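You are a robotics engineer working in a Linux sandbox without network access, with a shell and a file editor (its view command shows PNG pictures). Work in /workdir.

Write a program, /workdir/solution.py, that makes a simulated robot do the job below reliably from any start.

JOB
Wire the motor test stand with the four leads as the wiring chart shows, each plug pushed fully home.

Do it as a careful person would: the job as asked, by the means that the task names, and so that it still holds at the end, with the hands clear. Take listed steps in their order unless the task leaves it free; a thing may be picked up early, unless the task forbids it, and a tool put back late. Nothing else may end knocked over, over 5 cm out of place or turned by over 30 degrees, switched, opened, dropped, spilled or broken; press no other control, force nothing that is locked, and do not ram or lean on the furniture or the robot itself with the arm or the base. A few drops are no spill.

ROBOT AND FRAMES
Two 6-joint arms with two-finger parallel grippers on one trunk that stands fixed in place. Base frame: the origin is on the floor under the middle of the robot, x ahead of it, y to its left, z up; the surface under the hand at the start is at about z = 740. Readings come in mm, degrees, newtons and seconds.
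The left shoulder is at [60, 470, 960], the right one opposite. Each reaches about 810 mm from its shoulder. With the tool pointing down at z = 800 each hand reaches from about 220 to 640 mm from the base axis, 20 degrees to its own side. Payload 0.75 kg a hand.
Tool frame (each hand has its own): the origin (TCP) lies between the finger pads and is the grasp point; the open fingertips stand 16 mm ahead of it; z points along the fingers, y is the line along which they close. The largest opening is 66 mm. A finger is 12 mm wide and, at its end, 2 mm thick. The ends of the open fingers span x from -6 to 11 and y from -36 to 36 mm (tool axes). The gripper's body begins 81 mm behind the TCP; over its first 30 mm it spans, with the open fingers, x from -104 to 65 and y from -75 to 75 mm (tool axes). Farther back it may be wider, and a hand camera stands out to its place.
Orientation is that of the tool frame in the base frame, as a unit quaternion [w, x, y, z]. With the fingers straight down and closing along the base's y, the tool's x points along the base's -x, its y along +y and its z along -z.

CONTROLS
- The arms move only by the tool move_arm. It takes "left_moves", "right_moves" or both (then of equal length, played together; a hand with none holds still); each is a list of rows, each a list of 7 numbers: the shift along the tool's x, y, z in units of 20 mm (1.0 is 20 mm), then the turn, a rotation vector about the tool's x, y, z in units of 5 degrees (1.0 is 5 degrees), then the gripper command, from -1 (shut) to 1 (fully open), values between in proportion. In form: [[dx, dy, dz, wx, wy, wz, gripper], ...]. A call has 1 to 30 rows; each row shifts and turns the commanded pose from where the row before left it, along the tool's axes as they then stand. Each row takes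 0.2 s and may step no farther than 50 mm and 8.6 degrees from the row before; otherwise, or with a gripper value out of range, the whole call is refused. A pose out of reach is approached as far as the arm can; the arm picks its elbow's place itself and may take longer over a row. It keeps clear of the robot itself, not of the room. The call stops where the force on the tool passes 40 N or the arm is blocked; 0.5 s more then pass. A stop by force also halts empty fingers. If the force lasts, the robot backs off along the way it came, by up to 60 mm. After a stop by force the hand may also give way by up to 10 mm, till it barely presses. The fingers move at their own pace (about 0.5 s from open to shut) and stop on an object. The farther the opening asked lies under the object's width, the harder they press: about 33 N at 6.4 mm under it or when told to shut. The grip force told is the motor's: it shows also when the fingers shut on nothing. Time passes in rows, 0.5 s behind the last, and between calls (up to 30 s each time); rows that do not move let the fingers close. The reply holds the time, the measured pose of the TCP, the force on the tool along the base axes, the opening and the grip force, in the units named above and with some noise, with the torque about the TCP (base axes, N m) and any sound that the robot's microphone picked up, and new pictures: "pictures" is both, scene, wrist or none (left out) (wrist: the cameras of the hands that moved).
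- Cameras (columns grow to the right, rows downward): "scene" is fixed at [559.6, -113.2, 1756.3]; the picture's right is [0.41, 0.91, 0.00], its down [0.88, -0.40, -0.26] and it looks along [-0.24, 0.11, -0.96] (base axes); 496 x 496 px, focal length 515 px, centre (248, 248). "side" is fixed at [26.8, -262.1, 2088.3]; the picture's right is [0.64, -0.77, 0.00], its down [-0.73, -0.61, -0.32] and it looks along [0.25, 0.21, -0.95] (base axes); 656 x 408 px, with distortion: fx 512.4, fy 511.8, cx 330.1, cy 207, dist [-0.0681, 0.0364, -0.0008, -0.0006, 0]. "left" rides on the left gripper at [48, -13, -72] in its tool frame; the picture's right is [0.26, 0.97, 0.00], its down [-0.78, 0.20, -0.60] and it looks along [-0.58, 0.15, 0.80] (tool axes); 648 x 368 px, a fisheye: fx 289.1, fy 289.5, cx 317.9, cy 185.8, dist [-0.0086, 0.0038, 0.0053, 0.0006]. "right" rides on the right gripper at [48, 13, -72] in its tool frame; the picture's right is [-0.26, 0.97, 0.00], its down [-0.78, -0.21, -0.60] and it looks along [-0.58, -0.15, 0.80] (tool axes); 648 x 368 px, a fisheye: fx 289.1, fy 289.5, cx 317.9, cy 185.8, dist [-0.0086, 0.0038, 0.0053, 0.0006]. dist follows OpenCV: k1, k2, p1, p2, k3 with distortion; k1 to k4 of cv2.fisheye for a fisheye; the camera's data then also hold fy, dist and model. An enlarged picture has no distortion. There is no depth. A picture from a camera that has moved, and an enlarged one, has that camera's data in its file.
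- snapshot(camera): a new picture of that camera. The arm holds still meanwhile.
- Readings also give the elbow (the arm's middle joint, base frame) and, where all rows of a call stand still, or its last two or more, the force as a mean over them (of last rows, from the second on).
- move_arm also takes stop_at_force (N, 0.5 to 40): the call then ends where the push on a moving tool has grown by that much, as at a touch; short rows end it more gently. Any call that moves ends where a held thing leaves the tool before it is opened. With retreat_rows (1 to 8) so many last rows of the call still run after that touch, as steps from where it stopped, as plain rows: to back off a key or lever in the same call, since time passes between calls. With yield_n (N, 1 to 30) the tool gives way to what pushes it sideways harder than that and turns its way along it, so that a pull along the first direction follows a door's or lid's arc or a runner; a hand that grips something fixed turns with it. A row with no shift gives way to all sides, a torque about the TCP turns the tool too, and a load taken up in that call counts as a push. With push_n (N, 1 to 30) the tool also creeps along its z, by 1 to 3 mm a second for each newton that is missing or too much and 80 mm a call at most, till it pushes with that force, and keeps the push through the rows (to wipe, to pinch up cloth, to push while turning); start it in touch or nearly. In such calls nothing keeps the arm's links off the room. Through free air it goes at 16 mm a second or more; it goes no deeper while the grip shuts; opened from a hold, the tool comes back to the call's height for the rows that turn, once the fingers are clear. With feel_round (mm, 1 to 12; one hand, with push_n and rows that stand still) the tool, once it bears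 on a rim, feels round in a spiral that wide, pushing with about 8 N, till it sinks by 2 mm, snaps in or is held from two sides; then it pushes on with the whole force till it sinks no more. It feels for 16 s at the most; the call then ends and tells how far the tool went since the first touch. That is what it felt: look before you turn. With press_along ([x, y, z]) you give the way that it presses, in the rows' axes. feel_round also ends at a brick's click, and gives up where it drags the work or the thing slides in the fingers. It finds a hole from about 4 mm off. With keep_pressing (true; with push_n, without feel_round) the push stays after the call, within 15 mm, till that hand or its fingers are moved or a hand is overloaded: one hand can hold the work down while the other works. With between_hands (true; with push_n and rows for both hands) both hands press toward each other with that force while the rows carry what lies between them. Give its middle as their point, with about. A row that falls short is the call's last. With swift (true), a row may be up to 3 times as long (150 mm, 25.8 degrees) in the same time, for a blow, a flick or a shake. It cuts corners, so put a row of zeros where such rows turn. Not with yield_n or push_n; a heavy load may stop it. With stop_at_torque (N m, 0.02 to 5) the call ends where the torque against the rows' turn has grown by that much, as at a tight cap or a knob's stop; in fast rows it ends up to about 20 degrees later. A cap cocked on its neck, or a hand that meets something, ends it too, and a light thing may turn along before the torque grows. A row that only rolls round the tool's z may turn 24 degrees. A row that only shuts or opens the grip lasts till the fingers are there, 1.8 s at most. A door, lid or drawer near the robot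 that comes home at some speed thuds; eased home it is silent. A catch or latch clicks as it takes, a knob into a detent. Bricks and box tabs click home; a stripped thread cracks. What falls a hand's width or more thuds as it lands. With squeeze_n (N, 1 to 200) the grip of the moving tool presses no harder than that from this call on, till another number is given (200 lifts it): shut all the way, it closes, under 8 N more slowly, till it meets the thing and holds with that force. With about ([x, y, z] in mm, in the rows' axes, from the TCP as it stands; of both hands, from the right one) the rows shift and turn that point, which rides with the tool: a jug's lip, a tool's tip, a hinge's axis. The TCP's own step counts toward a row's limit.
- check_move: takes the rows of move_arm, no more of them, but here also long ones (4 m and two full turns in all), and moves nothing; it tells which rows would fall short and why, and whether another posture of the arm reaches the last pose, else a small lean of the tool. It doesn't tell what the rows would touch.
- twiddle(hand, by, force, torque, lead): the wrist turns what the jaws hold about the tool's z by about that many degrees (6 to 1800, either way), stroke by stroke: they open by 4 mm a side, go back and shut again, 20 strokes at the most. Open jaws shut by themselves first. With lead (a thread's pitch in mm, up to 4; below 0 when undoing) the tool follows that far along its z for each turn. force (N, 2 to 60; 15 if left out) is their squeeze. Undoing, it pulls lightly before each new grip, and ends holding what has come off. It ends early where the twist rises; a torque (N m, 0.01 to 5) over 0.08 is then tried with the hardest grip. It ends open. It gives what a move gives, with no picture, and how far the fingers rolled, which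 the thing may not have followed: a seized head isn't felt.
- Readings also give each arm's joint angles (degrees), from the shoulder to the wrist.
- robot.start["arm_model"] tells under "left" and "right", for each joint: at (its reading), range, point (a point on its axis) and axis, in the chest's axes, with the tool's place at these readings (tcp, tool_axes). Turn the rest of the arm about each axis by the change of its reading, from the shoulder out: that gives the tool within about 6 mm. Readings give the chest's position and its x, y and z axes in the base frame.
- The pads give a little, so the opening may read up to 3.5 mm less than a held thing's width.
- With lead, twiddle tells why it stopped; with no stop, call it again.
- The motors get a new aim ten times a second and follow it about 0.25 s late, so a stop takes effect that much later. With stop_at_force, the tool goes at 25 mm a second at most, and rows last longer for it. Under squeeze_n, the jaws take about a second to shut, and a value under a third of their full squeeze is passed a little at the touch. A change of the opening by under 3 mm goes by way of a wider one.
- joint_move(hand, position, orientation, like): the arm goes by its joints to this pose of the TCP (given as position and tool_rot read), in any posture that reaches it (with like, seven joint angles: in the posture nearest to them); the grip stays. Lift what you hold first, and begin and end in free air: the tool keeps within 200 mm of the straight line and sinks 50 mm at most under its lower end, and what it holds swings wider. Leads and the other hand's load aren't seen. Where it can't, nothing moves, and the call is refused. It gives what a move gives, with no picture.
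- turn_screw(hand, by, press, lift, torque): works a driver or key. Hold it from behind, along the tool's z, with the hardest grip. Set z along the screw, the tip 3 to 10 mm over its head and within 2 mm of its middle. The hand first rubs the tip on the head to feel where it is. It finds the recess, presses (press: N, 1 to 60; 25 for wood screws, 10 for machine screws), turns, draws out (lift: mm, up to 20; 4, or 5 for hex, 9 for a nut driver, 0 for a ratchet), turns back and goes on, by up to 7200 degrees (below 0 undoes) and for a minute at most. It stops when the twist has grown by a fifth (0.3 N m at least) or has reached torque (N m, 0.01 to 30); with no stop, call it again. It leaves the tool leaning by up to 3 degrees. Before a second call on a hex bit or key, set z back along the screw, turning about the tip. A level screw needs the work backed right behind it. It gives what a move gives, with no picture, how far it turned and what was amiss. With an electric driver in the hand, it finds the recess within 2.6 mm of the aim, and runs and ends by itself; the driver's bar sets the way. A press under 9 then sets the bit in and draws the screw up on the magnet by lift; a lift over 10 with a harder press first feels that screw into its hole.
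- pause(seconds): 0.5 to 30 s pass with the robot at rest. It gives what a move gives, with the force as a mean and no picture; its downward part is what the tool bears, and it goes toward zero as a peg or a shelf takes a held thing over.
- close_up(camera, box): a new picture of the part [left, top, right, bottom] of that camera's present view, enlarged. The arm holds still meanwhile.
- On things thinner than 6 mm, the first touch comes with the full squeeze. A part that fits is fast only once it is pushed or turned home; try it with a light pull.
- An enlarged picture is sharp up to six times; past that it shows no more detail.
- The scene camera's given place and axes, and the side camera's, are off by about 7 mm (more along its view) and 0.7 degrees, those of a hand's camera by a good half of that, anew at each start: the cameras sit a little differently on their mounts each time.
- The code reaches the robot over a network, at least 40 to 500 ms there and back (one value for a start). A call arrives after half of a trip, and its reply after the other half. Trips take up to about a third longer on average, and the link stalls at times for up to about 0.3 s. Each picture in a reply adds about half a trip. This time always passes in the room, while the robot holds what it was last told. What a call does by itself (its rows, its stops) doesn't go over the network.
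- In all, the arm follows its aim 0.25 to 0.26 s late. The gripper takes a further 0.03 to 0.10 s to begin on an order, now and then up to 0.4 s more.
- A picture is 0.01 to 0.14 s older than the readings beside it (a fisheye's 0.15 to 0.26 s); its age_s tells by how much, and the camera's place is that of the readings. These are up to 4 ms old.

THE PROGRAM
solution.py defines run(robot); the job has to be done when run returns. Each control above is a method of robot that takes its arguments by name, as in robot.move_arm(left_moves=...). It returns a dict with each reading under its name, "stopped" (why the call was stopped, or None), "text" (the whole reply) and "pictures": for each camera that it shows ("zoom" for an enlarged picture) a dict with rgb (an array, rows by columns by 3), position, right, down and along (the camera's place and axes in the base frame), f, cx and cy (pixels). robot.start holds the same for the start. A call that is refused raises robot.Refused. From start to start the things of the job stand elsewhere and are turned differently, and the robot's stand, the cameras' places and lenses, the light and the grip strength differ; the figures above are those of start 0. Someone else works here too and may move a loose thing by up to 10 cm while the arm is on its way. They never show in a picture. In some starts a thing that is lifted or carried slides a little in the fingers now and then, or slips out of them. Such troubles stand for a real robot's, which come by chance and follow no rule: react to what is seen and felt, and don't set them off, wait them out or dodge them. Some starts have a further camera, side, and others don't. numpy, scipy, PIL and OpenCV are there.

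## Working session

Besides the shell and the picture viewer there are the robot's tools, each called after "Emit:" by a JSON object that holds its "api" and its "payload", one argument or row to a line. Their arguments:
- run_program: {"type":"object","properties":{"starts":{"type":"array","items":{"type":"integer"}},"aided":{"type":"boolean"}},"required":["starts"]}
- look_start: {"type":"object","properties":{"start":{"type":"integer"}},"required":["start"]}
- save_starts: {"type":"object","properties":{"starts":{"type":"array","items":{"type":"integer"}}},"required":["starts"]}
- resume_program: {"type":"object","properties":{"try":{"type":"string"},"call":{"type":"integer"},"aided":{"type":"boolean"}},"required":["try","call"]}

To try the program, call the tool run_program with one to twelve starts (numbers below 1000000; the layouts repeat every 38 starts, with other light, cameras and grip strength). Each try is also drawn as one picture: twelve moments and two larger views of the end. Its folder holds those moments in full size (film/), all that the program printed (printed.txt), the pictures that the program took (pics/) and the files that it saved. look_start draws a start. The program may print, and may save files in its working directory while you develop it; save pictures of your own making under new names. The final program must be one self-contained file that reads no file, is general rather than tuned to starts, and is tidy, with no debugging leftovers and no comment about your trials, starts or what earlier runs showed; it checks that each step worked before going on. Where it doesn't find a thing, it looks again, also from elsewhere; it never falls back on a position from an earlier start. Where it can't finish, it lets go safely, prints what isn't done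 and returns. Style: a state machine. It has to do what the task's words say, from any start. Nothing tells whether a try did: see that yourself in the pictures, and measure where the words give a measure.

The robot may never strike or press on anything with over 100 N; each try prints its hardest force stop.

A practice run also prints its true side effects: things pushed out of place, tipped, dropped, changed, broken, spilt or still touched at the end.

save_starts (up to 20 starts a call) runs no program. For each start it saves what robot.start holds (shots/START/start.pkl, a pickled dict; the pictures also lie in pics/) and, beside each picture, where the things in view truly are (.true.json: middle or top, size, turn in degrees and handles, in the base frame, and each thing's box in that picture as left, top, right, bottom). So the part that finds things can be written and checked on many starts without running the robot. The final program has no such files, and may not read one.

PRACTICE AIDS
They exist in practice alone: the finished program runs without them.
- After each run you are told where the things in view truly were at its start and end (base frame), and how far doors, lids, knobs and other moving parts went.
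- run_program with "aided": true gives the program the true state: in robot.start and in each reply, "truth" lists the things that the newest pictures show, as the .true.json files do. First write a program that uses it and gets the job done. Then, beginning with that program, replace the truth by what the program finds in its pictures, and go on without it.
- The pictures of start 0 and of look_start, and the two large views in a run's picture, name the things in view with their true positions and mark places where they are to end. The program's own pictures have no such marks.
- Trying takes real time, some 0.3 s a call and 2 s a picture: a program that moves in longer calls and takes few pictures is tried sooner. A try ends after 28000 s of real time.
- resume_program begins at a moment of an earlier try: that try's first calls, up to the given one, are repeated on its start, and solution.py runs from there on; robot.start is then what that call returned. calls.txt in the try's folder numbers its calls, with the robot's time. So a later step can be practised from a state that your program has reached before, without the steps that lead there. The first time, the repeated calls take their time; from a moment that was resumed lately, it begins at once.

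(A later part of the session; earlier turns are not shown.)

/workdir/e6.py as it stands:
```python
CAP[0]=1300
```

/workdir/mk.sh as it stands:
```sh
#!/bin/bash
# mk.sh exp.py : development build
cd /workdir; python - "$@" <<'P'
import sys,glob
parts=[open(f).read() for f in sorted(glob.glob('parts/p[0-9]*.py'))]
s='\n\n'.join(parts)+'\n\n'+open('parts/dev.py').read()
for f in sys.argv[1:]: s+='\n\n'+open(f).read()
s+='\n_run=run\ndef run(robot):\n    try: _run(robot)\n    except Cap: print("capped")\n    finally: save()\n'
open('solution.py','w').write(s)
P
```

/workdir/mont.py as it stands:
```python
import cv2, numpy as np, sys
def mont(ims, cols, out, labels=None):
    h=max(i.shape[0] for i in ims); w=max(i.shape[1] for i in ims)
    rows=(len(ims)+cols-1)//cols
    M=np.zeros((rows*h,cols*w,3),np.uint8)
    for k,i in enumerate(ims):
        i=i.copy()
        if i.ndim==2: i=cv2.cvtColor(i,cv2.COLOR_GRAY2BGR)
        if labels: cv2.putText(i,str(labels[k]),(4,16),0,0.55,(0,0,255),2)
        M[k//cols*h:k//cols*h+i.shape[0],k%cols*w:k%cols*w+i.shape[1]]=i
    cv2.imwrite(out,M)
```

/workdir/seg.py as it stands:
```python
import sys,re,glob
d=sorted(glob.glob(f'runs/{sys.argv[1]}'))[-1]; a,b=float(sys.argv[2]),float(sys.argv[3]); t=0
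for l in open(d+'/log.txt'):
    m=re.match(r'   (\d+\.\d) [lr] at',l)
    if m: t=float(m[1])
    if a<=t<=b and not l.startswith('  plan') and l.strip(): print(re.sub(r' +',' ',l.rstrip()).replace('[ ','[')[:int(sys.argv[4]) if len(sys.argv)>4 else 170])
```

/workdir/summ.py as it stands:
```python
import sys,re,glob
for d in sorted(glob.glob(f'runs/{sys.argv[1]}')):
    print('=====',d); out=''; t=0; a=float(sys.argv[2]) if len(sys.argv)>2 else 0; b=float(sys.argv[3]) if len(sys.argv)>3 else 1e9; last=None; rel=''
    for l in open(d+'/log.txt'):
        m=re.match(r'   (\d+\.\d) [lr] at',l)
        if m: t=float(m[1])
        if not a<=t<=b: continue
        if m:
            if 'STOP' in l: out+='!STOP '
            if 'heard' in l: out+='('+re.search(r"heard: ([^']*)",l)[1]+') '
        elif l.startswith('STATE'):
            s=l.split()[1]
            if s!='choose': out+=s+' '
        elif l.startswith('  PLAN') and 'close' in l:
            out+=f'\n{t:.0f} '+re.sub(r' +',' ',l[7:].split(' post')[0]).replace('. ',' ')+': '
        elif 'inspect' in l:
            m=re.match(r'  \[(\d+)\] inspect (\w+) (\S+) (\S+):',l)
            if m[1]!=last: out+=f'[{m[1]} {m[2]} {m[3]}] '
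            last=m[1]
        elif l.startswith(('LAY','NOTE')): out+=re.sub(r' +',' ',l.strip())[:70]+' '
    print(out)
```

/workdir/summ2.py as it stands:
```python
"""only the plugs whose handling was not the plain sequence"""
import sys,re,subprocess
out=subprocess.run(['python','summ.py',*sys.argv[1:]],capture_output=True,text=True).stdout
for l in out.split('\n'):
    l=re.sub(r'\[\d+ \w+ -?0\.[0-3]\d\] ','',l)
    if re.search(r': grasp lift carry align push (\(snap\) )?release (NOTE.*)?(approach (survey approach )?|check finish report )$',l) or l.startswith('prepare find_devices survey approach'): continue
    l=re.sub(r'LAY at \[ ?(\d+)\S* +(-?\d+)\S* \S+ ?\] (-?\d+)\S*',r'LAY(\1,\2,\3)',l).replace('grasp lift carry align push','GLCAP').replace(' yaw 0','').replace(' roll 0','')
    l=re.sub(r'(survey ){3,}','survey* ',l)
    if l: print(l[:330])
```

```bash
cd /workdir && python summ.py '035*' | cut -c1-250; python seg.py 035_start49 335 400 180 | grep -v both: | grep -v 'PRESS\|REL' | cut -c1-130| head -40
```

```text
===== runs/035_start49
prepare find_devices survey approach 
286 grey [337 265 749.] -> jog b t0f0 left SHIFT st -42 op 17 dep 3.7 roll -42 tilt 0 yaw 180 hind 0.0 cost 14.0: grasp lift lay_down LAY at [340. 273.73 750.5 ] 6.844948627081266 approach 
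321 grey [317 299 745.] -> jog b t1f0 left direct st -17 op 35 dep 4.8 roll 0 tilt 20 yaw 0 hind 0.0 cost 0.0: grasp lift carry align push (snap) release [41 grey -0.17] approach 
398 grey [463 185 772.] -> servo t0f0 left direct st -17.0 op 35 dep 4.0 roll 0.0 tilt 20 yaw 0.0 hind 0.0 cost 0.7: grasp push release [52 grey 0.08] 
 336.2 l at [312.1 300.4 757.7] 5 err [0.2 1. -0. ] F [-4.3 4.4 5.1] w 35.0 g 0.0
 [29] grey 0.90: share 0.73 n 314 cost 0.0 [324.4 318.3 748.2] hd 55.9 [0. 0.4]
GRASP error [0.37 0.17 -0.82]
 339.7 l at [312.6 299.5 757.5] 1 err [0.6 0.1 -0.2] F [-4.9 2.7 3.2] w 19.6 g 29.3
STATE lift
 341.4 l at [307.5 293.5 816.9] 4 err [0.5 2.3 -2.7] F [-0.6 1. -6.8] w 19.6 g 29.2
 [30] held: share 0.75 n 262 cost 0.2 [319.2 311.7 808.4] hd 56.4 [0.2 0.2]
HELD [-0.12 0.65 -0.23] [-0.14 0.16 0.59]
STATE carry
 347.8 l at [400. 318.9 819.4] 14 err [-3.3 -2.3 0. ] F [-7.1 1.6 1.7] w 19.6 g 29.9
STATE align
 351.7 l at [418.6 322.2 785.6] 2 err [-2.4 1.4 -0.3] F [-5.4 2.9 4.1] w 19.6 g 28.7
 352.8 l at [435.5 319.5 785.2] 1 err [0.5 -1.2 -0.6] F [-7.5 2. 1.6] w 19.6 g 28.9
 356.7 l at [444.2 321.7 785.2] 4 err [1. 0.7 0. ] F [-8.5 3. 2.7] w 19.6 g 29.4
STATE push
 360.6 l at [445.8 321.6 785.1] 4 err [0.6 0.4 -0.1] F [-8.2 2.1 3.6] w 19.6 g 29.2
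 364.4 l at [447. 320.9 784.8] 4 err [0.1 -0. -0.5] F [-7.4 3.1 2.2] w 19.6 g 28.6
 368.3 l at [449.6 320.7 785.1] 4 err [0.9 -0.3 -0.1] F [-12.4 2.4 3.7] w 19.6 g 28.9
 372.2 l at [452.4 321.2 785. ] 4 err [1.8 0.1 0.2] F [-11.6 2.8 3.2] w 19.6 g 28.2
 376.0 l at [453.6 321. 784.9] 4 err [0.3 -0.2 -0.2] F [-20.7 3.3 2.9] w 19.6 g 28.9
 379.9 l at [457.5 321.3 785. ] 4 err [2.7 0.1 0.1] F [-17.3 3.4 2.9] w 19.6 g 29.4 ['heard: snap']
 383.8 l at [458.2 321. 785. ] 4 err [0.8 -0.3 0. ] F [-20.4 4.6 4.2] w 19.6 g 29.2
 387.7 l at [458.2 320.9 785.1] 4 err [0.7 -0.3 0.3] F [-5. 1.6 5.3] w 19.6 g 28.9
STATE release
 389.9 l at [457.5 321. 784.8] 1 err [0. -0.3 0. ] F [-1.9 0. -0.8] w 34.5 g 0.1
 392.0 l at [454. 323.2 889.8] 6 err [1.8 2.2 -0.2] F [0.4 0.7 -6.7] w 34.5 g 0.0
 393.3 l at [457.2 320.9 893.2] 2 err [-1.6 0. -0.1] F [-8.6 1.8 -0.6] w 66.0 g 0.1
 [41] inspect grey -0.17 0.99: share 0.77 n 265 cost 7.9 [479.7 321.4 775.6] hd -0.4 [0.9 -0.2]
 [41] inspect grey -0.17 0.99: share 0.94 n 394 cost 0.1 [478.9 321.2 775.8] hd -0.5 [-0.1 0.9]
STATE choose
 PLAN grey [467. 186. 765.] -> servo t0f0 left direct st -17.0 op 35 dep 4.0 roll 0.0 tilt 20 yaw 0.0 hind 0.0 cost 3.0 post -51.8
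STATE approach
 398.4 l at [486. 174. 957.5] 9 err [0.2 0.9 -4.8] F [-16.7 10.7 -4.7] w 66.0 g 0.0
 [42] grey 0.79: share 0.85 n 181 cost 0.1 [480. 184.6 771.5] hd -0.7 [0.2 1.9]
STATE choose
 PLAN grey [463. 185. 772.] -> servo t0f0 left direct st -17.0 op 35 dep 4.0 roll 0.0 tilt 20 yaw 0.0 hind 0.0 cost 0.7 post -52.8
STATE grasp
```

```bash
cd /workdir && ./mk.sh e6.py && python -c "import solution" && echo ok
```

```text
ok
```

Emit:
{"api": "run_program", "payload": {
  "starts": [72,74,75,76,80,84,86,99]
}}

```text
start 72: the program ran to its end; ended at 689 s after 574 calls; force stops 0; side effects: none; picture: runs/036_start72/film.png
truly, at the start (base frame, mm): orange lead middle [433.0, -236.0, 745.0]; orange plug middle [429.0, -33.0, 750.0], turned 1.0 degrees; orange plug middle [433.0, -439.0, 750.0], turned -179.0 degrees; grey lead middle [313.0, 84.0, 744.0]; grey plug middle [318.0, 266.0, 748.0], turned 5.0 degrees; grey plug middle [286.0, -96.0, 748.0], turned 171.0 degrees; yellow lead middle [312.0, -133.0, 744.0]; yellow plug middle [269.0, 116.0, 748.0], turned 10.0 degrees; yellow plug middle [361.0, -381.0, 748.0], turned -163.0 degrees; green lead middle [352.0, -149.0, 743.0]; green plug middle [365.0, 163.0, 747.0], turned -3.0 degrees; green plug middle [337.0, -461.0, 747.0], turned 180.0 degrees; wiring chart middle [719.0, 2.0, 873.0], turned -89.0 degrees
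truly, at the end (base frame, mm): orange lead middle [362.0, -125.0, 763.0]; orange plug middle [469.0, -45.0, 776.0], turned -90.0 degrees; orange plug middle [469.0, -205.0, 776.0], turned -90.0 degrees; grey lead middle [409.0, 164.0, 759.0]; grey plug middle [468.0, 270.0, 776.0], turned -90.0 degrees; grey plug middle [468.0, 135.0, 776.0], turned -89.0 degrees; yellow lead middle [416.0, -66.0, 767.0]; yellow plug middle [469.0, 16.0, 776.0], turned -92.0 degrees; yellow plug middle [468.0, -264.0, 776.0], turned -95.0 degrees; green lead middle [337.0, -122.0, 755.0]; green plug middle [468.0, 75.0, 776.0], turned -90.0 degrees; green plug middle [468.0, -325.0, 776.0], turned -90.0 degrees
All eight plugs are home.

start 74: the program ran to its end; ended at 987 s after 676 calls; force stops 0; side effects: none; picture: runs/036_start74/film.png
truly, at the start (base frame, mm): orange lead middle [454.0, -190.0, 745.0]; orange plug middle [461.0, 10.0, 750.0], turned 7.0 degrees; orange plug middle [390.0, -380.0, 750.0], turned 155.0 degrees; grey lead middle [427.0, 120.0, 744.0]; grey plug middle [419.0, 302.0, 748.0], turned -4.0 degrees; grey plug middle [455.0, -60.0, 748.0], turned -170.0 degrees; yellow lead middle [406.0, -182.0, 743.0]; yellow plug middle [370.0, 68.0, 748.0], turned 8.0 degrees; yellow plug middle [440.0, -433.0, 748.0], turned -172.0 degrees; green lead middle [317.0, 11.0, 743.0]; green plug middle [267.0, 319.0, 747.0], turned 9.0 degrees; green plug middle [363.0, -299.0, 747.0], turned -171.0 degrees; wiring chart middle [730.0, 12.0, 873.0], turned -91.0 degrees
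truly, at the end (base frame, mm): orange lead middle [362.0, -75.0, 763.0]; orange plug middle [469.0, 5.0, 776.0], turned -90.0 degrees; orange plug middle [469.0, -155.0, 776.0], turned -90.0 degrees; grey lead middle [370.0, 254.0, 762.0]; grey plug middle [468.0, 320.0, 776.0], turned -90.0 degrees; grey plug middle [468.0, 185.0, 776.0], turned -90.0 degrees; yellow lead middle [352.0, -77.0, 755.0]; yellow plug middle [469.0, 65.0, 776.0], turned -90.0 degrees; yellow plug middle [469.0, -215.0, 776.0], turned -90.0 degrees; green lead middle [337.0, -72.0, 755.0]; green plug middle [468.0, 125.0, 776.0], turned -90.0 degrees; green plug middle [469.0, -275.0, 776.0], turned -90.0 degrees
All eight plugs are home.

start 75: the program ran to its end; ended at 783 s after 646 calls; force stops 0; side effects: none; picture: runs/036_start75/film.png
truly, at the start (base frame, mm): orange lead middle [456.0, -39.0, 745.0]; orange plug middle [493.0, 161.0, 750.0], turned -13.0 degrees; orange plug middle [428.0, -240.0, 750.0], turned 174.0 degrees; grey lead middle [432.0, 61.0, 744.0]; grey plug middle [465.0, 240.0, 748.0], turned -11.0 degrees; grey plug middle [384.0, -115.0, 748.0], turned 160.0 degrees; yellow lead middle [402.0, -167.0, 743.0]; yellow plug middle [415.0, 85.0, 748.0], turned -4.0 degrees; yellow plug middle [382.0, -419.0, 748.0], turned 176.0 degrees; green lead middle [243.0, -21.0, 743.0]; green plug middle [245.0, 292.0, 747.0], turned -1.0 degrees; green plug middle [237.0, -333.0, 747.0], turned 179.0 degrees
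truly, at the end (base frame, mm): orange lead middle [412.0, -75.0, 762.0]; orange plug middle [519.0, 5.0, 776.0], turned -90.0 degrees; orange plug middle [519.0, -155.0, 776.0], turned -89.0 degrees; grey lead middle [451.0, 160.0, 751.0]; grey plug middle [503.0, 248.0, 750.0], turned 56.0 degrees; grey plug middle [518.0, 185.0, 776.0], turned -90.0 degrees; yellow lead middle [401.0, -77.0, 756.0]; yellow plug middle [519.0, 65.0, 776.0], turned -90.0 degrees; yellow plug middle [519.0, -215.0, 776.0], turned -89.0 degrees; green lead middle [387.0, -76.0, 754.0]; green plug middle [518.0, 125.0, 776.0], turned -90.0 degrees; green plug middle [518.0, -275.0, 776.0], turned -90.0 degrees
Not done: the grey plug is not home in the jog box.

start 76: the program ran to its end; ended at 833 s after 654 calls; force stops 0; side effects: none; picture: runs/036_start76/film.png
truly, at the start (base frame, mm): orange lead middle [419.0, -125.0, 745.0]; orange plug middle [414.0, 78.0, 750.0], turned 1.0 degrees; orange plug middle [420.0, -328.0, 750.0], turned -179.0 degrees; grey lead middle [350.0, 179.0, 744.0]; grey plug middle [418.0, 349.0, 748.0], turned -23.0 degrees; grey plug middle [272.0, 15.0, 748.0], turned 150.0 degrees; yellow lead middle [307.0, -104.0, 743.0]; yellow plug middle [401.0, 129.0, 748.0], turned -31.0 degrees; yellow plug middle [237.0, -347.0, 748.0], turned 164.0 degrees; green lead middle [311.0, -19.0, 744.0]; green plug middle [281.0, 292.0, 747.0], turned 4.0 degrees; green plug middle [323.0, -330.0, 747.0], turned 175.0 degrees
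truly, at the end (base frame, mm): orange lead middle [362.0, -72.0, 761.0]; orange plug middle [469.0, 5.0, 776.0], turned -91.0 degrees; orange plug middle [469.0, -155.0, 776.0], turned -91.0 degrees; grey lead middle [372.0, 246.0, 761.0]; grey plug middle [468.0, 320.0, 776.0], turned -90.0 degrees; grey plug middle [468.0, 185.0, 776.0], turned -90.0 degrees; yellow lead middle [351.0, -80.0, 757.0]; yellow plug middle [469.0, 65.0, 776.0], turned -90.0 degrees; yellow plug middle [469.0, -215.0, 776.0], turned -90.0 degrees; green lead middle [342.0, -71.0, 755.0]; green plug middle [468.0, 125.0, 776.0], turned -90.0 degrees; green plug middle [468.0, -275.0, 776.0], turned -90.0 degrees
All eight plugs are home.

start 80: the program ran to its end; ended at 939 s after 629 calls; force stops 0; side effects: none; picture: runs/036_start80/film.png
truly, at the start (base frame, mm): orange lead middle [369.0, -143.0, 745.0]; orange plug middle [360.0, 60.0, 750.0], turned 2.0 degrees; orange plug middle [375.0, -345.0, 750.0], turned -178.0 degrees; grey lead middle [361.0, 162.0, 745.0]; grey plug middle [425.0, 331.0, 748.0], turned -16.0 degrees; grey plug middle [255.0, 17.0, 749.0], turned 136.0 degrees; yellow lead middle [323.0, -14.0, 743.0]; yellow plug middle [294.0, 237.0, 748.0], turned 6.0 degrees; yellow plug middle [348.0, -266.0, 748.0], turned -174.0 degrees; green lead middle [239.0, 35.0, 743.0]; green plug middle [288.0, 343.0, 747.0], turned -9.0 degrees; green plug middle [186.0, -273.0, 747.0], turned 171.0 degrees; wiring chart middle [726.0, 44.0, 873.0], turned -87.0 degrees
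truly, at the end (base frame, mm): orange lead middle [362.0, -75.0, 762.0]; orange plug middle [469.0, 5.0, 776.0], turned -90.0 degrees; orange plug middle [469.0, -155.0, 776.0], turned -89.0 degrees; grey lead middle [370.0, 254.0, 763.0]; grey plug middle [468.0, 320.0, 776.0], turned -90.0 degrees; grey plug middle [468.0, 185.0, 776.0], turned -90.0 degrees; yellow lead middle [353.0, -74.0, 756.0]; yellow plug middle [469.0, 65.0, 776.0], turned -90.0 degrees; yellow plug middle [469.0, -215.0, 776.0], turned -90.0 degrees; green lead middle [338.0, -76.0, 754.0]; green plug middle [468.0, 125.0, 776.0], turned -90.0 degrees; green plug middle [469.0, -275.0, 776.0], turned -90.0 degrees
All eight plugs are home.

start 84: the program ran to its end; ended at 976 s after 633 calls; force stops 0; side effects: none; picture: runs/036_start84/film.png
truly, at the start (base frame, mm): orange lead middle [372.0, -58.0, 745.0]; orange plug middle [392.0, 144.0, 750.0], turned -6.0 degrees; orange plug middle [348.0, -260.0, 750.0], turned 174.0 degrees; grey lead middle [295.0, 114.0, 744.0]; grey plug middle [274.0, 296.0, 748.0], turned 6.0 degrees; grey plug middle [315.0, -67.0, 748.0], turned -174.0 degrees; yellow lead middle [279.0, -63.0, 743.0]; yellow plug middle [267.0, 190.0, 748.0], turned 5.0 degrees; yellow plug middle [276.0, -316.0, 748.0], turned 179.0 degrees; green lead middle [227.0, 83.0, 743.0]; green plug middle [247.0, 395.0, 747.0], turned -4.0 degrees; green plug middle [204.0, -228.0, 747.0], turned 176.0 degrees; wiring chart middle [725.0, 74.0, 873.0], turned -90.0 degrees
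truly, at the end (base frame, mm): orange lead middle [362.0, -26.0, 763.0]; orange plug middle [469.0, 55.0, 776.0], turned -90.0 degrees; orange plug middle [469.0, -105.0, 776.0], turned -89.0 degrees; grey lead middle [373.0, 296.0, 759.0]; grey plug middle [468.0, 370.0, 776.0], turned -90.0 degrees; grey plug middle [468.0, 235.0, 776.0], turned -90.0 degrees; yellow lead middle [351.0, -24.0, 756.0]; yellow plug middle [469.0, 115.0, 776.0], turned -90.0 degrees; yellow plug middle [469.0, -165.0, 776.0], turned -90.0 degrees; green lead middle [337.0, -28.0, 754.0]; green plug middle [468.0, 175.0, 776.0], turned -90.0 degrees; green plug middle [469.0, -225.0, 776.0], turned -90.0 degrees
All eight plugs are home.

start 86: the program ran to its end; ended at 750 s after 646 calls; force stops 0; side effects: none; picture: runs/036_start86/film.png
truly, at the start (base frame, mm): orange lead middle [411.0, -104.0, 745.0]; orange plug middle [388.0, 98.0, 750.0], turned 6.0 degrees; orange plug middle [431.0, -306.0, 750.0], turned -174.0 degrees; grey lead middle [326.0, 35.0, 744.0]; grey plug middle [320.0, 217.0, 748.0], turned 0.0 degrees; grey plug middle [345.0, -146.0, 748.0], turned -171.0 degrees; yellow lead middle [313.0, -108.0, 743.0]; yellow plug middle [289.0, 144.0, 748.0], turned 5.0 degrees; yellow plug middle [335.0, -360.0, 748.0], turned -175.0 degrees; green lead middle [256.0, 15.0, 743.0]; green plug middle [283.0, 326.0, 747.0], turned -5.0 degrees; green plug middle [226.0, -296.0, 747.0], turned 175.0 degrees; wiring chart middle [731.0, 26.0, 873.0], turned -91.0 degrees
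truly, at the end (base frame, mm): orange lead middle [362.0, -76.0, 762.0]; orange plug middle [469.0, 5.0, 776.0], turned -90.0 degrees; orange plug middle [469.0, -155.0, 776.0], turned -89.0 degrees; grey lead middle [370.0, 254.0, 763.0]; grey plug middle [468.0, 320.0, 776.0], turned -90.0 degrees; grey plug middle [468.0, 185.0, 776.0], turned -90.0 degrees; yellow lead middle [351.0, -74.0, 756.0]; yellow plug middle [469.0, 65.0, 776.0], turned -90.0 degrees; yellow plug middle [469.0, -215.0, 776.0], turned -90.0 degrees; green lead middle [338.0, -76.0, 754.0]; green plug middle [468.0, 125.0, 776.0], turned -90.0 degrees; green plug middle [469.0, -275.0, 776.0], turned -90.0 degrees
All eight plugs are home.

start 99: the program ran to its end; ended at 1302 s after 937 calls; force stops 0; side effects: none; picture: runs/036_start99/film.png
truly, at the start (base frame, mm): orange lead middle [321.0, -61.0, 745.0]; orange plug middle [322.0, 142.0, 750.0], turned 0.0 degrees; orange plug middle [322.0, -264.0, 750.0], turned -179.0 degrees; grey lead middle [353.0, 83.0, 744.0]; grey plug middle [367.0, 265.0, 748.0], turned -5.0 degrees; grey plug middle [339.0, -99.0, 748.0], turned 177.0 degrees; yellow lead middle [238.0, -105.0, 743.0]; yellow plug middle [280.0, 144.0, 748.0], turned -9.0 degrees; yellow plug middle [196.0, -354.0, 748.0], turned 174.0 degrees; green lead middle [220.0, 83.0, 744.0]; green plug middle [279.0, 386.0, 747.0], turned -4.0 degrees; green plug middle [238.0, -215.0, 750.0], turned -157.0 degrees; wiring chart middle [735.0, 13.0, 873.0], turned -91.0 degrees
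truly, at the end (base frame, mm): orange lead middle [368.0, -94.0, 766.0]; orange plug middle [469.0, 5.0, 776.0], turned -90.0 degrees; orange plug middle [469.0, -155.0, 776.0], turned -89.0 degrees; grey lead middle [370.0, 253.0, 763.0]; grey plug middle [468.0, 320.0, 776.0], turned -90.0 degrees; grey plug middle [468.0, 185.0, 776.0], turned -90.0 degrees; yellow lead middle [406.0, -129.0, 775.0]; yellow plug middle [469.0, 65.0, 776.0], turned -90.0 degrees; yellow plug middle [469.0, -215.0, 776.0], turned -90.0 degrees; green lead middle [337.0, -74.0, 754.0]; green plug middle [468.0, 125.0, 776.0], turned -90.0 degrees; green plug middle [469.0, -275.0, 776.0], turned -90.0 degrees
capped
```

```bash
cd /workdir && python summ2.py '036*'
```

```text
===== runs/036_start72
594 green [ 334 -459 745.] -> motor t0f0 right direct st -17 op 37 dep 3.3 tilt 20 hind 0.0 cost 0.0: GLCAP release check [159 yellow 0.45] finish report 
===== runs/036_start74
127 grey [423 294 746.] -> jog b t0f0 left direct st -17 op 35 dep 4.8 tilt 20 hind 0.0 cost 0.0: GLCAP withdraw align push (snap) release approach survey approach 
276 grey [399 47 746.] -> servo t0f0 left direct st -13 op 29 dep 0.3 tilt 20 hind 3.3 cost 4.8: GLCAP (snap) release survey approach 
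394 orange [465 3 748.] -> servo t0f0 right SHIFT st -17 op 29 dep 0.6 roll -34 tilt 0 hind 0.0 cost 16.7: grasp lift lay_down LAY(290,10,66) approach 
===== runs/036_start75
167 grey [479 240 747.] -> jog b t0f0 left SHIFT st -42 op 17 dep 2.4 roll -42 tilt -15 hind 0.0 cost 14.5: grasp lift !STOP lay_down let_go approach 
193 grey [486 240 747.] -> jog b t1f1 left SHIFT st -42 op 17 dep 3.7 roll -42 tilt 0 hind 0.0 cost 16.3: grasp let_go approach 
198 grey [485 241 747.] -> jog b t2f2 left SHIFT st -42 op 17 dep 3.4 roll -34 tilt -15 hind 0.0 cost 17.3: grasp lift lay_down let_go approach 
227 grey [493 240 748.] -> jog b t3f3 left SHIFT st -42 op 17 dep 3.4 roll -34 tilt -15 hind 0.0 cost 20.5: grasp let_go approach 
250 grey [496 241 748.] -> jog b t4f4 left SHIFT st -42 op 17 dep 4.9 roll -22 tilt -15 hind 0.0 cost 24.4: grasp let_go approach 
270 grey [497 244 748.] -> jog b t5f5 left SHIFT st -42 op 17 dep 3.7 roll -42 tilt 0 hind 0.0 cost 25.4: grasp let_go approach approach 
467 yellow [415 104 747.] -> servo t0f0 left direct st -26 op 24 dep 0.2 tilt 15 hind 1.1 cost 3.5: GLCAP (snap) release survey approach 
557 grey [498 243 747.] -> jog b t6f6 left SHIFT st -42 op 17 dep 3.7 roll -42 tilt 0 yaw 180 hind 0.0 cost 28.4: grasp let_go approach 
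562 grey [498 243 747.] -> jog b t7f7 left SHIFT st -42 op 17 dep 3.7 roll -42 tilt 0 yaw 180 hind 0.0 cost 34.8: grasp let_go approach approach 
634 green [246 220 744.] -> servo t0f0 left direct st -17 op 37 dep 0.9 roll 7 tilt 20 hind 0.0 cost 2.0: GLCAP (snap) release survey approach 
721 grey [498 243 747.] -> jog b t8f8 left SHIFT st -42 op 17 dep 3.7 roll -42 tilt 0 yaw 180 hind 0.0 cost 42.0: grasp let_go approach 
726 grey [498 243 747.] -> jog b t9f9 left SHIFT st -42 op 17 dep 4.6 roll -34 tilt 0 hind 0.0 cost 48.9: grasp lift lay_down LAY(508,256,50) approach check finish report 
===== runs/036_start76
251 orange [421 77 751.] -> servo t0f0 left direct st -17 op 35 dep 7.2 tilt 15 hind 0.0 cost 1.2: grasp lift lay_down LAY(365,285,1) approach approach survey approach 
568 yellow [ 249 -330 746.] -> motor t0f0 right direct st -17 op 30 dep 2.3 roll -7 tilt 20 hind 0.0 cost 1.1: grasp lift lay_down let_go approach 
===== runs/036_start80
554 yellow [293 194 746.] -> servo t0f0 left direct st -17 op 30 dep 4.3 tilt 20 hind 0.0 cost 0.0: GLCAP (snap) release survey approach 
668 green [ 189 -267 745.] -> motor t0f0 right RAKE-17 st -130 op 8 dep -1.0.0 tilt -28 yaw 98.77509594463828 hind 0.0 cost 8.7: rake approach 
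===== runs/036_start84
560 yellow [ 275 -287 745.] -> motor t0f0 right direct st -17 op 30 dep 4.3 tilt 20 hind 0.0 cost 0.0: GLCAP (snap) release survey approach 
678 green [ 202 -221 743.] -> motor t0f0 right RAKE-13 st -48 op 8 dep -1.0.0 tilt -36 yaw 94.61611386680111 hind 0.0 cost 9.6: rake approach 
705 green [ 278 -209 743.] -> motor t1f0 right direct st -17 op 37 dep 3.3 tilt 20 hind 0.0 cost 0.0: grasp lift lay_down let_go approach 
===== runs/036_start86
451 yellow [ 332 -350 746.] -> motor t0f0 right direct st -17 op 30 dep 4.3 tilt 20 hind 0.0 cost 0.0: GLCAP (snap) release survey approach 
537 green [ 224 -289 744.] -> motor t0f0 right RAKE-17 st -48 op 8 dep -1.0.0 tilt -28 yaw 96.19211943762942 hind 0.0 cost 5.8: rake approach 
===== runs/036_start99
247 grey [346 32 744.] -> servo t0f0 left direct st -17 op 35 dep 0.3 tilt 20 hind 1.0 cost 1.6: grasp lift lay_down LAY(390,49,-77) approach 
432 orange [312 138 749.] -> servo t0f0 left direct st -17 op 29 dep 6.8 tilt 20 hind 3.7 cost 4.2: GLCAP (snap) release survey approach 
539 yellow [ 205 -347 746.] -> motor t0f0 right RAKE-17 st -70 op 8 dep 0.0.0 tilt -28 yaw 97.00255499583228 hind 0.0 cost 6.4: rake approach survey approach 
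792 green [286 382 746.] -> servo t0f0 left direct st -17 op 37 dep 3.3 tilt 20 hind 0.0 cost 0.0: GLCAP (snap) release survey approach 
899 green [ 353 -188 745.] -> motor t0f0 right direct st -22 op 37 dep 3.3 tilt 20 hind 21.6 cost 22.1: GLCAP withdraw align push release [204 green 0.67] [205 green 0.71] [206 green 0.69] approach 
1013 green [ 471 -272 774.] -> motor t1f0 right direct st -17.0 op 37 dep 4.0.0 tilt 27.0 hind 0.0 cost 2.2: grasp push (pop) release check [219 yellow 1.01] [220 yellow 1.06] [221 yellow 1.04] [224 yellow -0.98] [225 yellow 2.06] [226 yellow 4.03] approach 
1124 yellow [ 470 -214 773.] -> motor t2f0 right direct st -17.0 op 30 dep 4.0.0 tilt 20.0 hind 0.0 cost 0.7: grasp push release survey approach 
1207 yellow [413 61 752.] -> servo t1f0 left direct st -17 op 30 dep 4.3 tilt 20 hind 0.0 cost 0.0: GLCAP release check 
```

```bash
cd /workdir && python seg.py 036_start75 85 300 230 | grep -v both: | grep -v 'PRESS\|REL' | sed 's/(the readings.*//' | cut -c1-215| head -95
```

```text
 85.7 r at [382.6 -117.8 1057.7] 7 err [-5.6 2.2 -1.5] F [-8.6 -10.2 -5.5] w 65.9 g 0.1
 88.6 r at [315.3 -121. 1067.8] 3 err [5.5 -1. -0.8] F [10.2 11.6 4.5] w 65.9 g 0.1
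 92.2 r at [384.2 -369.6 1059.6] 7 err [-3.9 0.4 0.3] F [6.9 2.7 2.8] w 65.9 g 0.0
 95.1 r at [310.6 -371.7 1068.2] 3 err [0.8 -1.7 -0.4] F [-0.6 -1.5 -5.7] w 65.9 g 0.0
PLUGS
 green [245.31 288.18 743.97] 90 1.00
 green [243.85 -327.43 743.63] -90 0.97
 yellow [389.76 -411.91 745.85] -93 0.99
 yellow [416.51 81.15 748.16] 86 0.97
 orange [434.47 -233.09 749.22] -95 0.98
 orange [491.86 157.4 751.85] 78 0.97
 grey [395.09 -107.93 737.27] -109 0.95
 grey [464.3 240.74 749.72] 81 0.87
STATE choose
 PLAN grey [395. -108. 737.] -> servo t0f0 left direct st -22 op 35 dep -0.9 roll 14 tilt 34 yaw 0 hind 0.0 cost 4.9 post 3.1
STATE approach
 99.8 r at [310.1 -370.7 1069.7] 1 err [0.3 -0.7 1.1] F [0.9 -0.3 3.1] w 65.9 g 0.1
 102.8 l at [347.7 -40.8 914.3] 12 err [-8.1 -0.7 -5.1] F [-7.3 13.2 -1. ] w 65.9 g 0.1
 [25] grey 0.82: share 0.88 n 193 cost 0.2 [383.3 -128.7 747.4] hd -109.3 [-0.6 -0.6]
STATE choose
 PLAN grey [389. -113. 747.] -> servo t0f0 left direct st -22 op 35 dep -0.3 roll 14 tilt 27 yaw 0 hind 0.0 cost 4.2 post 2.1 close
STATE grasp
 107.2 l at [385.3 -94. 883.9] 8 err [6. 2.4 -1.1] F [-9.6 14. -0.6] w 52.1 g 0.0
 108.6 l at [379.2 -97.3 806.5] 4 err [-0.1 -1. 1.5] F [1.8 -1.8 3.5] w 52.1 g 0.1
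 [26] grey 0.69: share 0.80 n 296 cost 0.1 [379.1 -128.7 748.3] hd -109.2 [-0.5 -0.5]
 111.3 l at [378. -96.8 803.7] 1 err [-1.3 -0.5 -1.4] F [-0.9 1. 3.3] w 35.1 g 0.1
 112.3 l at [383.6 -98.3 776.1] 2 err [1.4 0.5 0.2] F [-9.3 14.4 3.9] w 35.1 g 0.0
 114.0 l at [386.5 -101.2 764.7] 5 err [1.1 -1.2 2.3] F [-7.1 8.7 4.8] w 35.1 g 0.1
 [27] grey 0.58: share 0.65 n 303 cost 0.0 [378.8 -128.8 748.8] hd -109.2 [-0.5 -0.4]
 116.9 l at [384.8 -99.2 762.7] 3 err [-0.3 0.8 -0.2] F [-9.2 16.6 5. ] w 35.1 g 0.0
GRASP error [-0.66 -0.55 -0.19]
 118.0 l at [384.2 -100. 763.1] 1 err [-0.9 0. 0.2] F [-4.5 8.4 4. ] w 19.7 g 22.1
STATE lift
 119.4 l at [373.6 -87.3 823.3] 4 err [0.2 -1.8 0. ] F [10.6 -13.7 -4.5] w 19.7 g 21.7
 [28] held: share 0.61 n 247 cost 0.1 [365.5 -115.1 810.7] hd -109.9 [12.9 -0.7]
HELD [-0.93 -0.9 0.07] [0.53 0.24 2.61]
STATE carry
 127.2 l at [445.6 184.4 824.1] 27 err [-2.8 -2.5 1.6] F [6.6 -8.6 -4.6] w 19.7 g 22.1
STATE align
 130.2 l at [467.8 188.1 786.5] 2 err [-0.6 1.7 -0.1] F [-6.3 5.7 3.4] w 19.7 g 21.7
 131.0 l at [482.7 186.4 786.4] 1 err [0.2 -0.1 -0.4] F [-7.5 6.2 2.2] w 19.7 g 22.3
 133.9 l at [488. 185.9 787.2] 4 err [-0.6 -0.6 -0.4] F [-8.4 7.1 2.1] w 19.7 g 22.2
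STATE push
 136.7 l at [489.1 187.3 787.2] 4 err [-0.2 0.3 -0.4] F [-8. 5.9 1.7] w 19.7 g 22.7
 139.5 l at [490.3 187.4 787.5] 4 err [-0. 0.4 -0.2] F [-6.2 3.1 2.3] w 19.7 g 21.9
 142.3 l at [491.8 189.2 787.5] 4 err [0.1 2. -0.1] F [-10.4 5.7 3.1] w 19.7 g 22.0
 145.2 l at [494.3 187.7 787.3] 4 err [1.1 0.7 -0.3] F [-11.6 5.6 2.1] w 19.7 g 22.0
 148.1 l at [497.2 187.8 787.3] 4 err [1.6 0.4 0.2] F [-17. 6.8 1.1] w 19.7 g 21.8
 150.9 l at [498.8 188.2 787.1] 4 err [0.1 0.5 -0.3] F [-21.7 6.7 3.4] w 19.7 g 21.8
 153.7 l at [502.9 188.2 786.9] 4 err [2.7 0.4 -0.3] F [-18.6 4.6 3.1] w 19.7 g 22.1 ['heard: snap']
 156.6 l at [503. 187.9 787. ] 4 err [0.7 0.2 -0.3] F [-19.1 5.9 1.7] w 19.7 g 21.9
 159.4 l at [502.7 187.3 787.4] 4 err [0.2 -0.2 0. ] F [-6.1 3.3 3.8] w 19.7 g 22.9
STATE release
 160.5 l at [502.7 188.3 786.8] 1 err [0.1 0.7 -0.6] F [-8.4 7. 2.9] w 34.6 g 0.0
 162.3 l at [495.9 188.4 890.5] 6 err [-0.1 0.8 0.5] F [0.3 1.3 -5.5] w 34.6 g 0.0
 163.7 l at [511.4 189.4 891.6] 3 err [0.3 1.2 -1.7] F [-11.7 6.8 -0.2] w 65.6 g 0.0
 [40] inspect grey -0.10 0.94: share 0.86 n 265 cost 7.5 [531.5 189.2 774.4] hd 0.8 [0.5 -0.2]
 [40] inspect grey -0.10 0.94: share 0.98 n 330 cost 0.0 [532.2 99.1 774.3] hd 0.9 [0.3 0.7]
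STATE choose
 PLAN grey [464. 241. 750.] -> jog b t0f0 left direct st -17 op 35 dep 4.8 roll 0 tilt 20 yaw 0 hind 0.0 cost 0.0 post -1.8
STATE approach
 167.2 l at [485.4 229.4 946.6] 6 err [1. 0.1 -0.1] F [-14.1 7.3 -3.2] w 65.6 g 0.0
 [41] grey 0.89 on side: share 0.90 n 168 cost 21.5 [485.3 255.8 746.7] hd 69.4 [87.4 0.1]
STATE choose
 PLAN grey [479. 240. 747.] -> jog b t0f0 left SHIFT st -42 op 17 dep 2.4 roll -42 tilt -15 yaw 0 hind 0.0 cost 14.5 post -3.0 close
STATE grasp
 173.2 l at [436.4 228. 873.7] 18 err [0.8 -6.1 3.8] F [7.8 -4.8 -4.8] w 51.6 g 0.1
 175.4 l at [431.7 232.3 788.3] 7 err [-3.9 -1.8 -1.5] F [-5.3 2.9 5.2] w 51.6 g 0.1
 [42] grey 0.97 on side: share 0.89 n 332 cost 0.2 [483.9 259.6 747.4] hd 69.7 [89.8 -0.9]
 177.9 l at [433. 232.3 788.2] 1 err [-2.6 -1.7 -1.6] F [-4.1 2. 4.9] w 16.5 g 0.1
 178.9 l at [452.6 230.3 766.8] 2 err [-1.2 -0. -0.3] F [-5.5 2.3 5.6] w 16.5 g 0.0
 180.6 l at [464.6 227.2 758.6] 5 err [2. 0. 1.9] F [-5.1 2.8 7.3] w 17.0 g 0.4
 181.8 l at [463.5 226.3 757.5] 3 err [0.9 -0.9 0.8] F [2. -2.3 3.8] w 17.0 g 0.6
GRASP error [-0.5 -1.09 0.81]
 182.8 l at [464. 225. 759.8] 1 err [1.4 -2.1 3. ] F [-2.7 0.9 8.5] w 6.5 g 21.5
STATE lift
 184.2 l at [444.4 229.4 773.5] 26 err [22.8 -0.8 -32.4] F [-3.9 3.5 5.9] w 0.0 g 17.0 STOP stopped in row 4 (left hand): the held thing left the tool; the commanded pose is now the
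STATE lay_down
STATE let_go
 185.3 l at [446.4 229. 773.6] 1 err [24.7 -1.3 -32.3] F [-3.6 1.9 4.1] w 17.0 g 0.0
 188.3 l at [428.7 242.4 886.9] 12 err [-0.6 2.2 -3.1] F [-0.3 -0.2 -3.5] w 17.0 g 0.0
STATE approach
 189.2 l at [427.1 244.9 884.4] restated err [-2.3 4.7 -5.6] F [-1.6 2. -2.3] w 17.0 g 0.1
 193.3 l at [478.9 236.1 939.5] 17 err [-2.3 0.3 -8. ] F [-13. 7.4 -2.4] w 65.9 g 0.1
 [43] grey 0.87 on side: share 0.84 n 165 cost 18.8 [492. 256.3 746.9] hd 68.2 [85.3 0. ]
STATE choose
 PLAN grey [486. 240. 747.] -> jog b t1f1 left SHIFT st -42 op 17 dep 3.7 roll -42 tilt 0 yaw 0 hind 0.0 cost 16.3 post -2.2 close
STATE grasp
STATE let_go
 195.9 l at [479.4 236.1 939.7] 1 err [-1.8 0.4 -7.7] F [-11.6 7.8 -2.6] w 65.9 g 0.1
 197.1 l at [480.7 234.7 968.8] 3 err [-1.1 0.3 -0.8] F [-13.9 8.7 -4.4] w 65.9 g 0.1
STATE approach
 198.1 l at [507.9 230.9 944.1] 1 err [1.8 1.4 0.2] F [-15.5 8.6 -3.5] w 65.9 g 0.1
 [44] grey 0.89 on side: share 0.93 n 173 cost 0.0 [490.9 256.6 746.8] hd 68.7 [90.1 1. ]
STATE choose
```

```bash
cd /workdir && python - <<'P'
import glob,cv2,os
from mont import mont
d='runs/036_start75'
fs=sorted(glob.glob(d+'/o/*.jpg')); fs=[f for f in fs if 'grey' in f and 'inspect' not in f][:16]
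mont([cv2.resize(cv2.imread(f),(390,390),interpolation=cv2.INTER_AREA) for f in fs],4,'v/a.png',[f.split('/')[-1][:-4] for f in fs])
P
```

```text
(no output)
```

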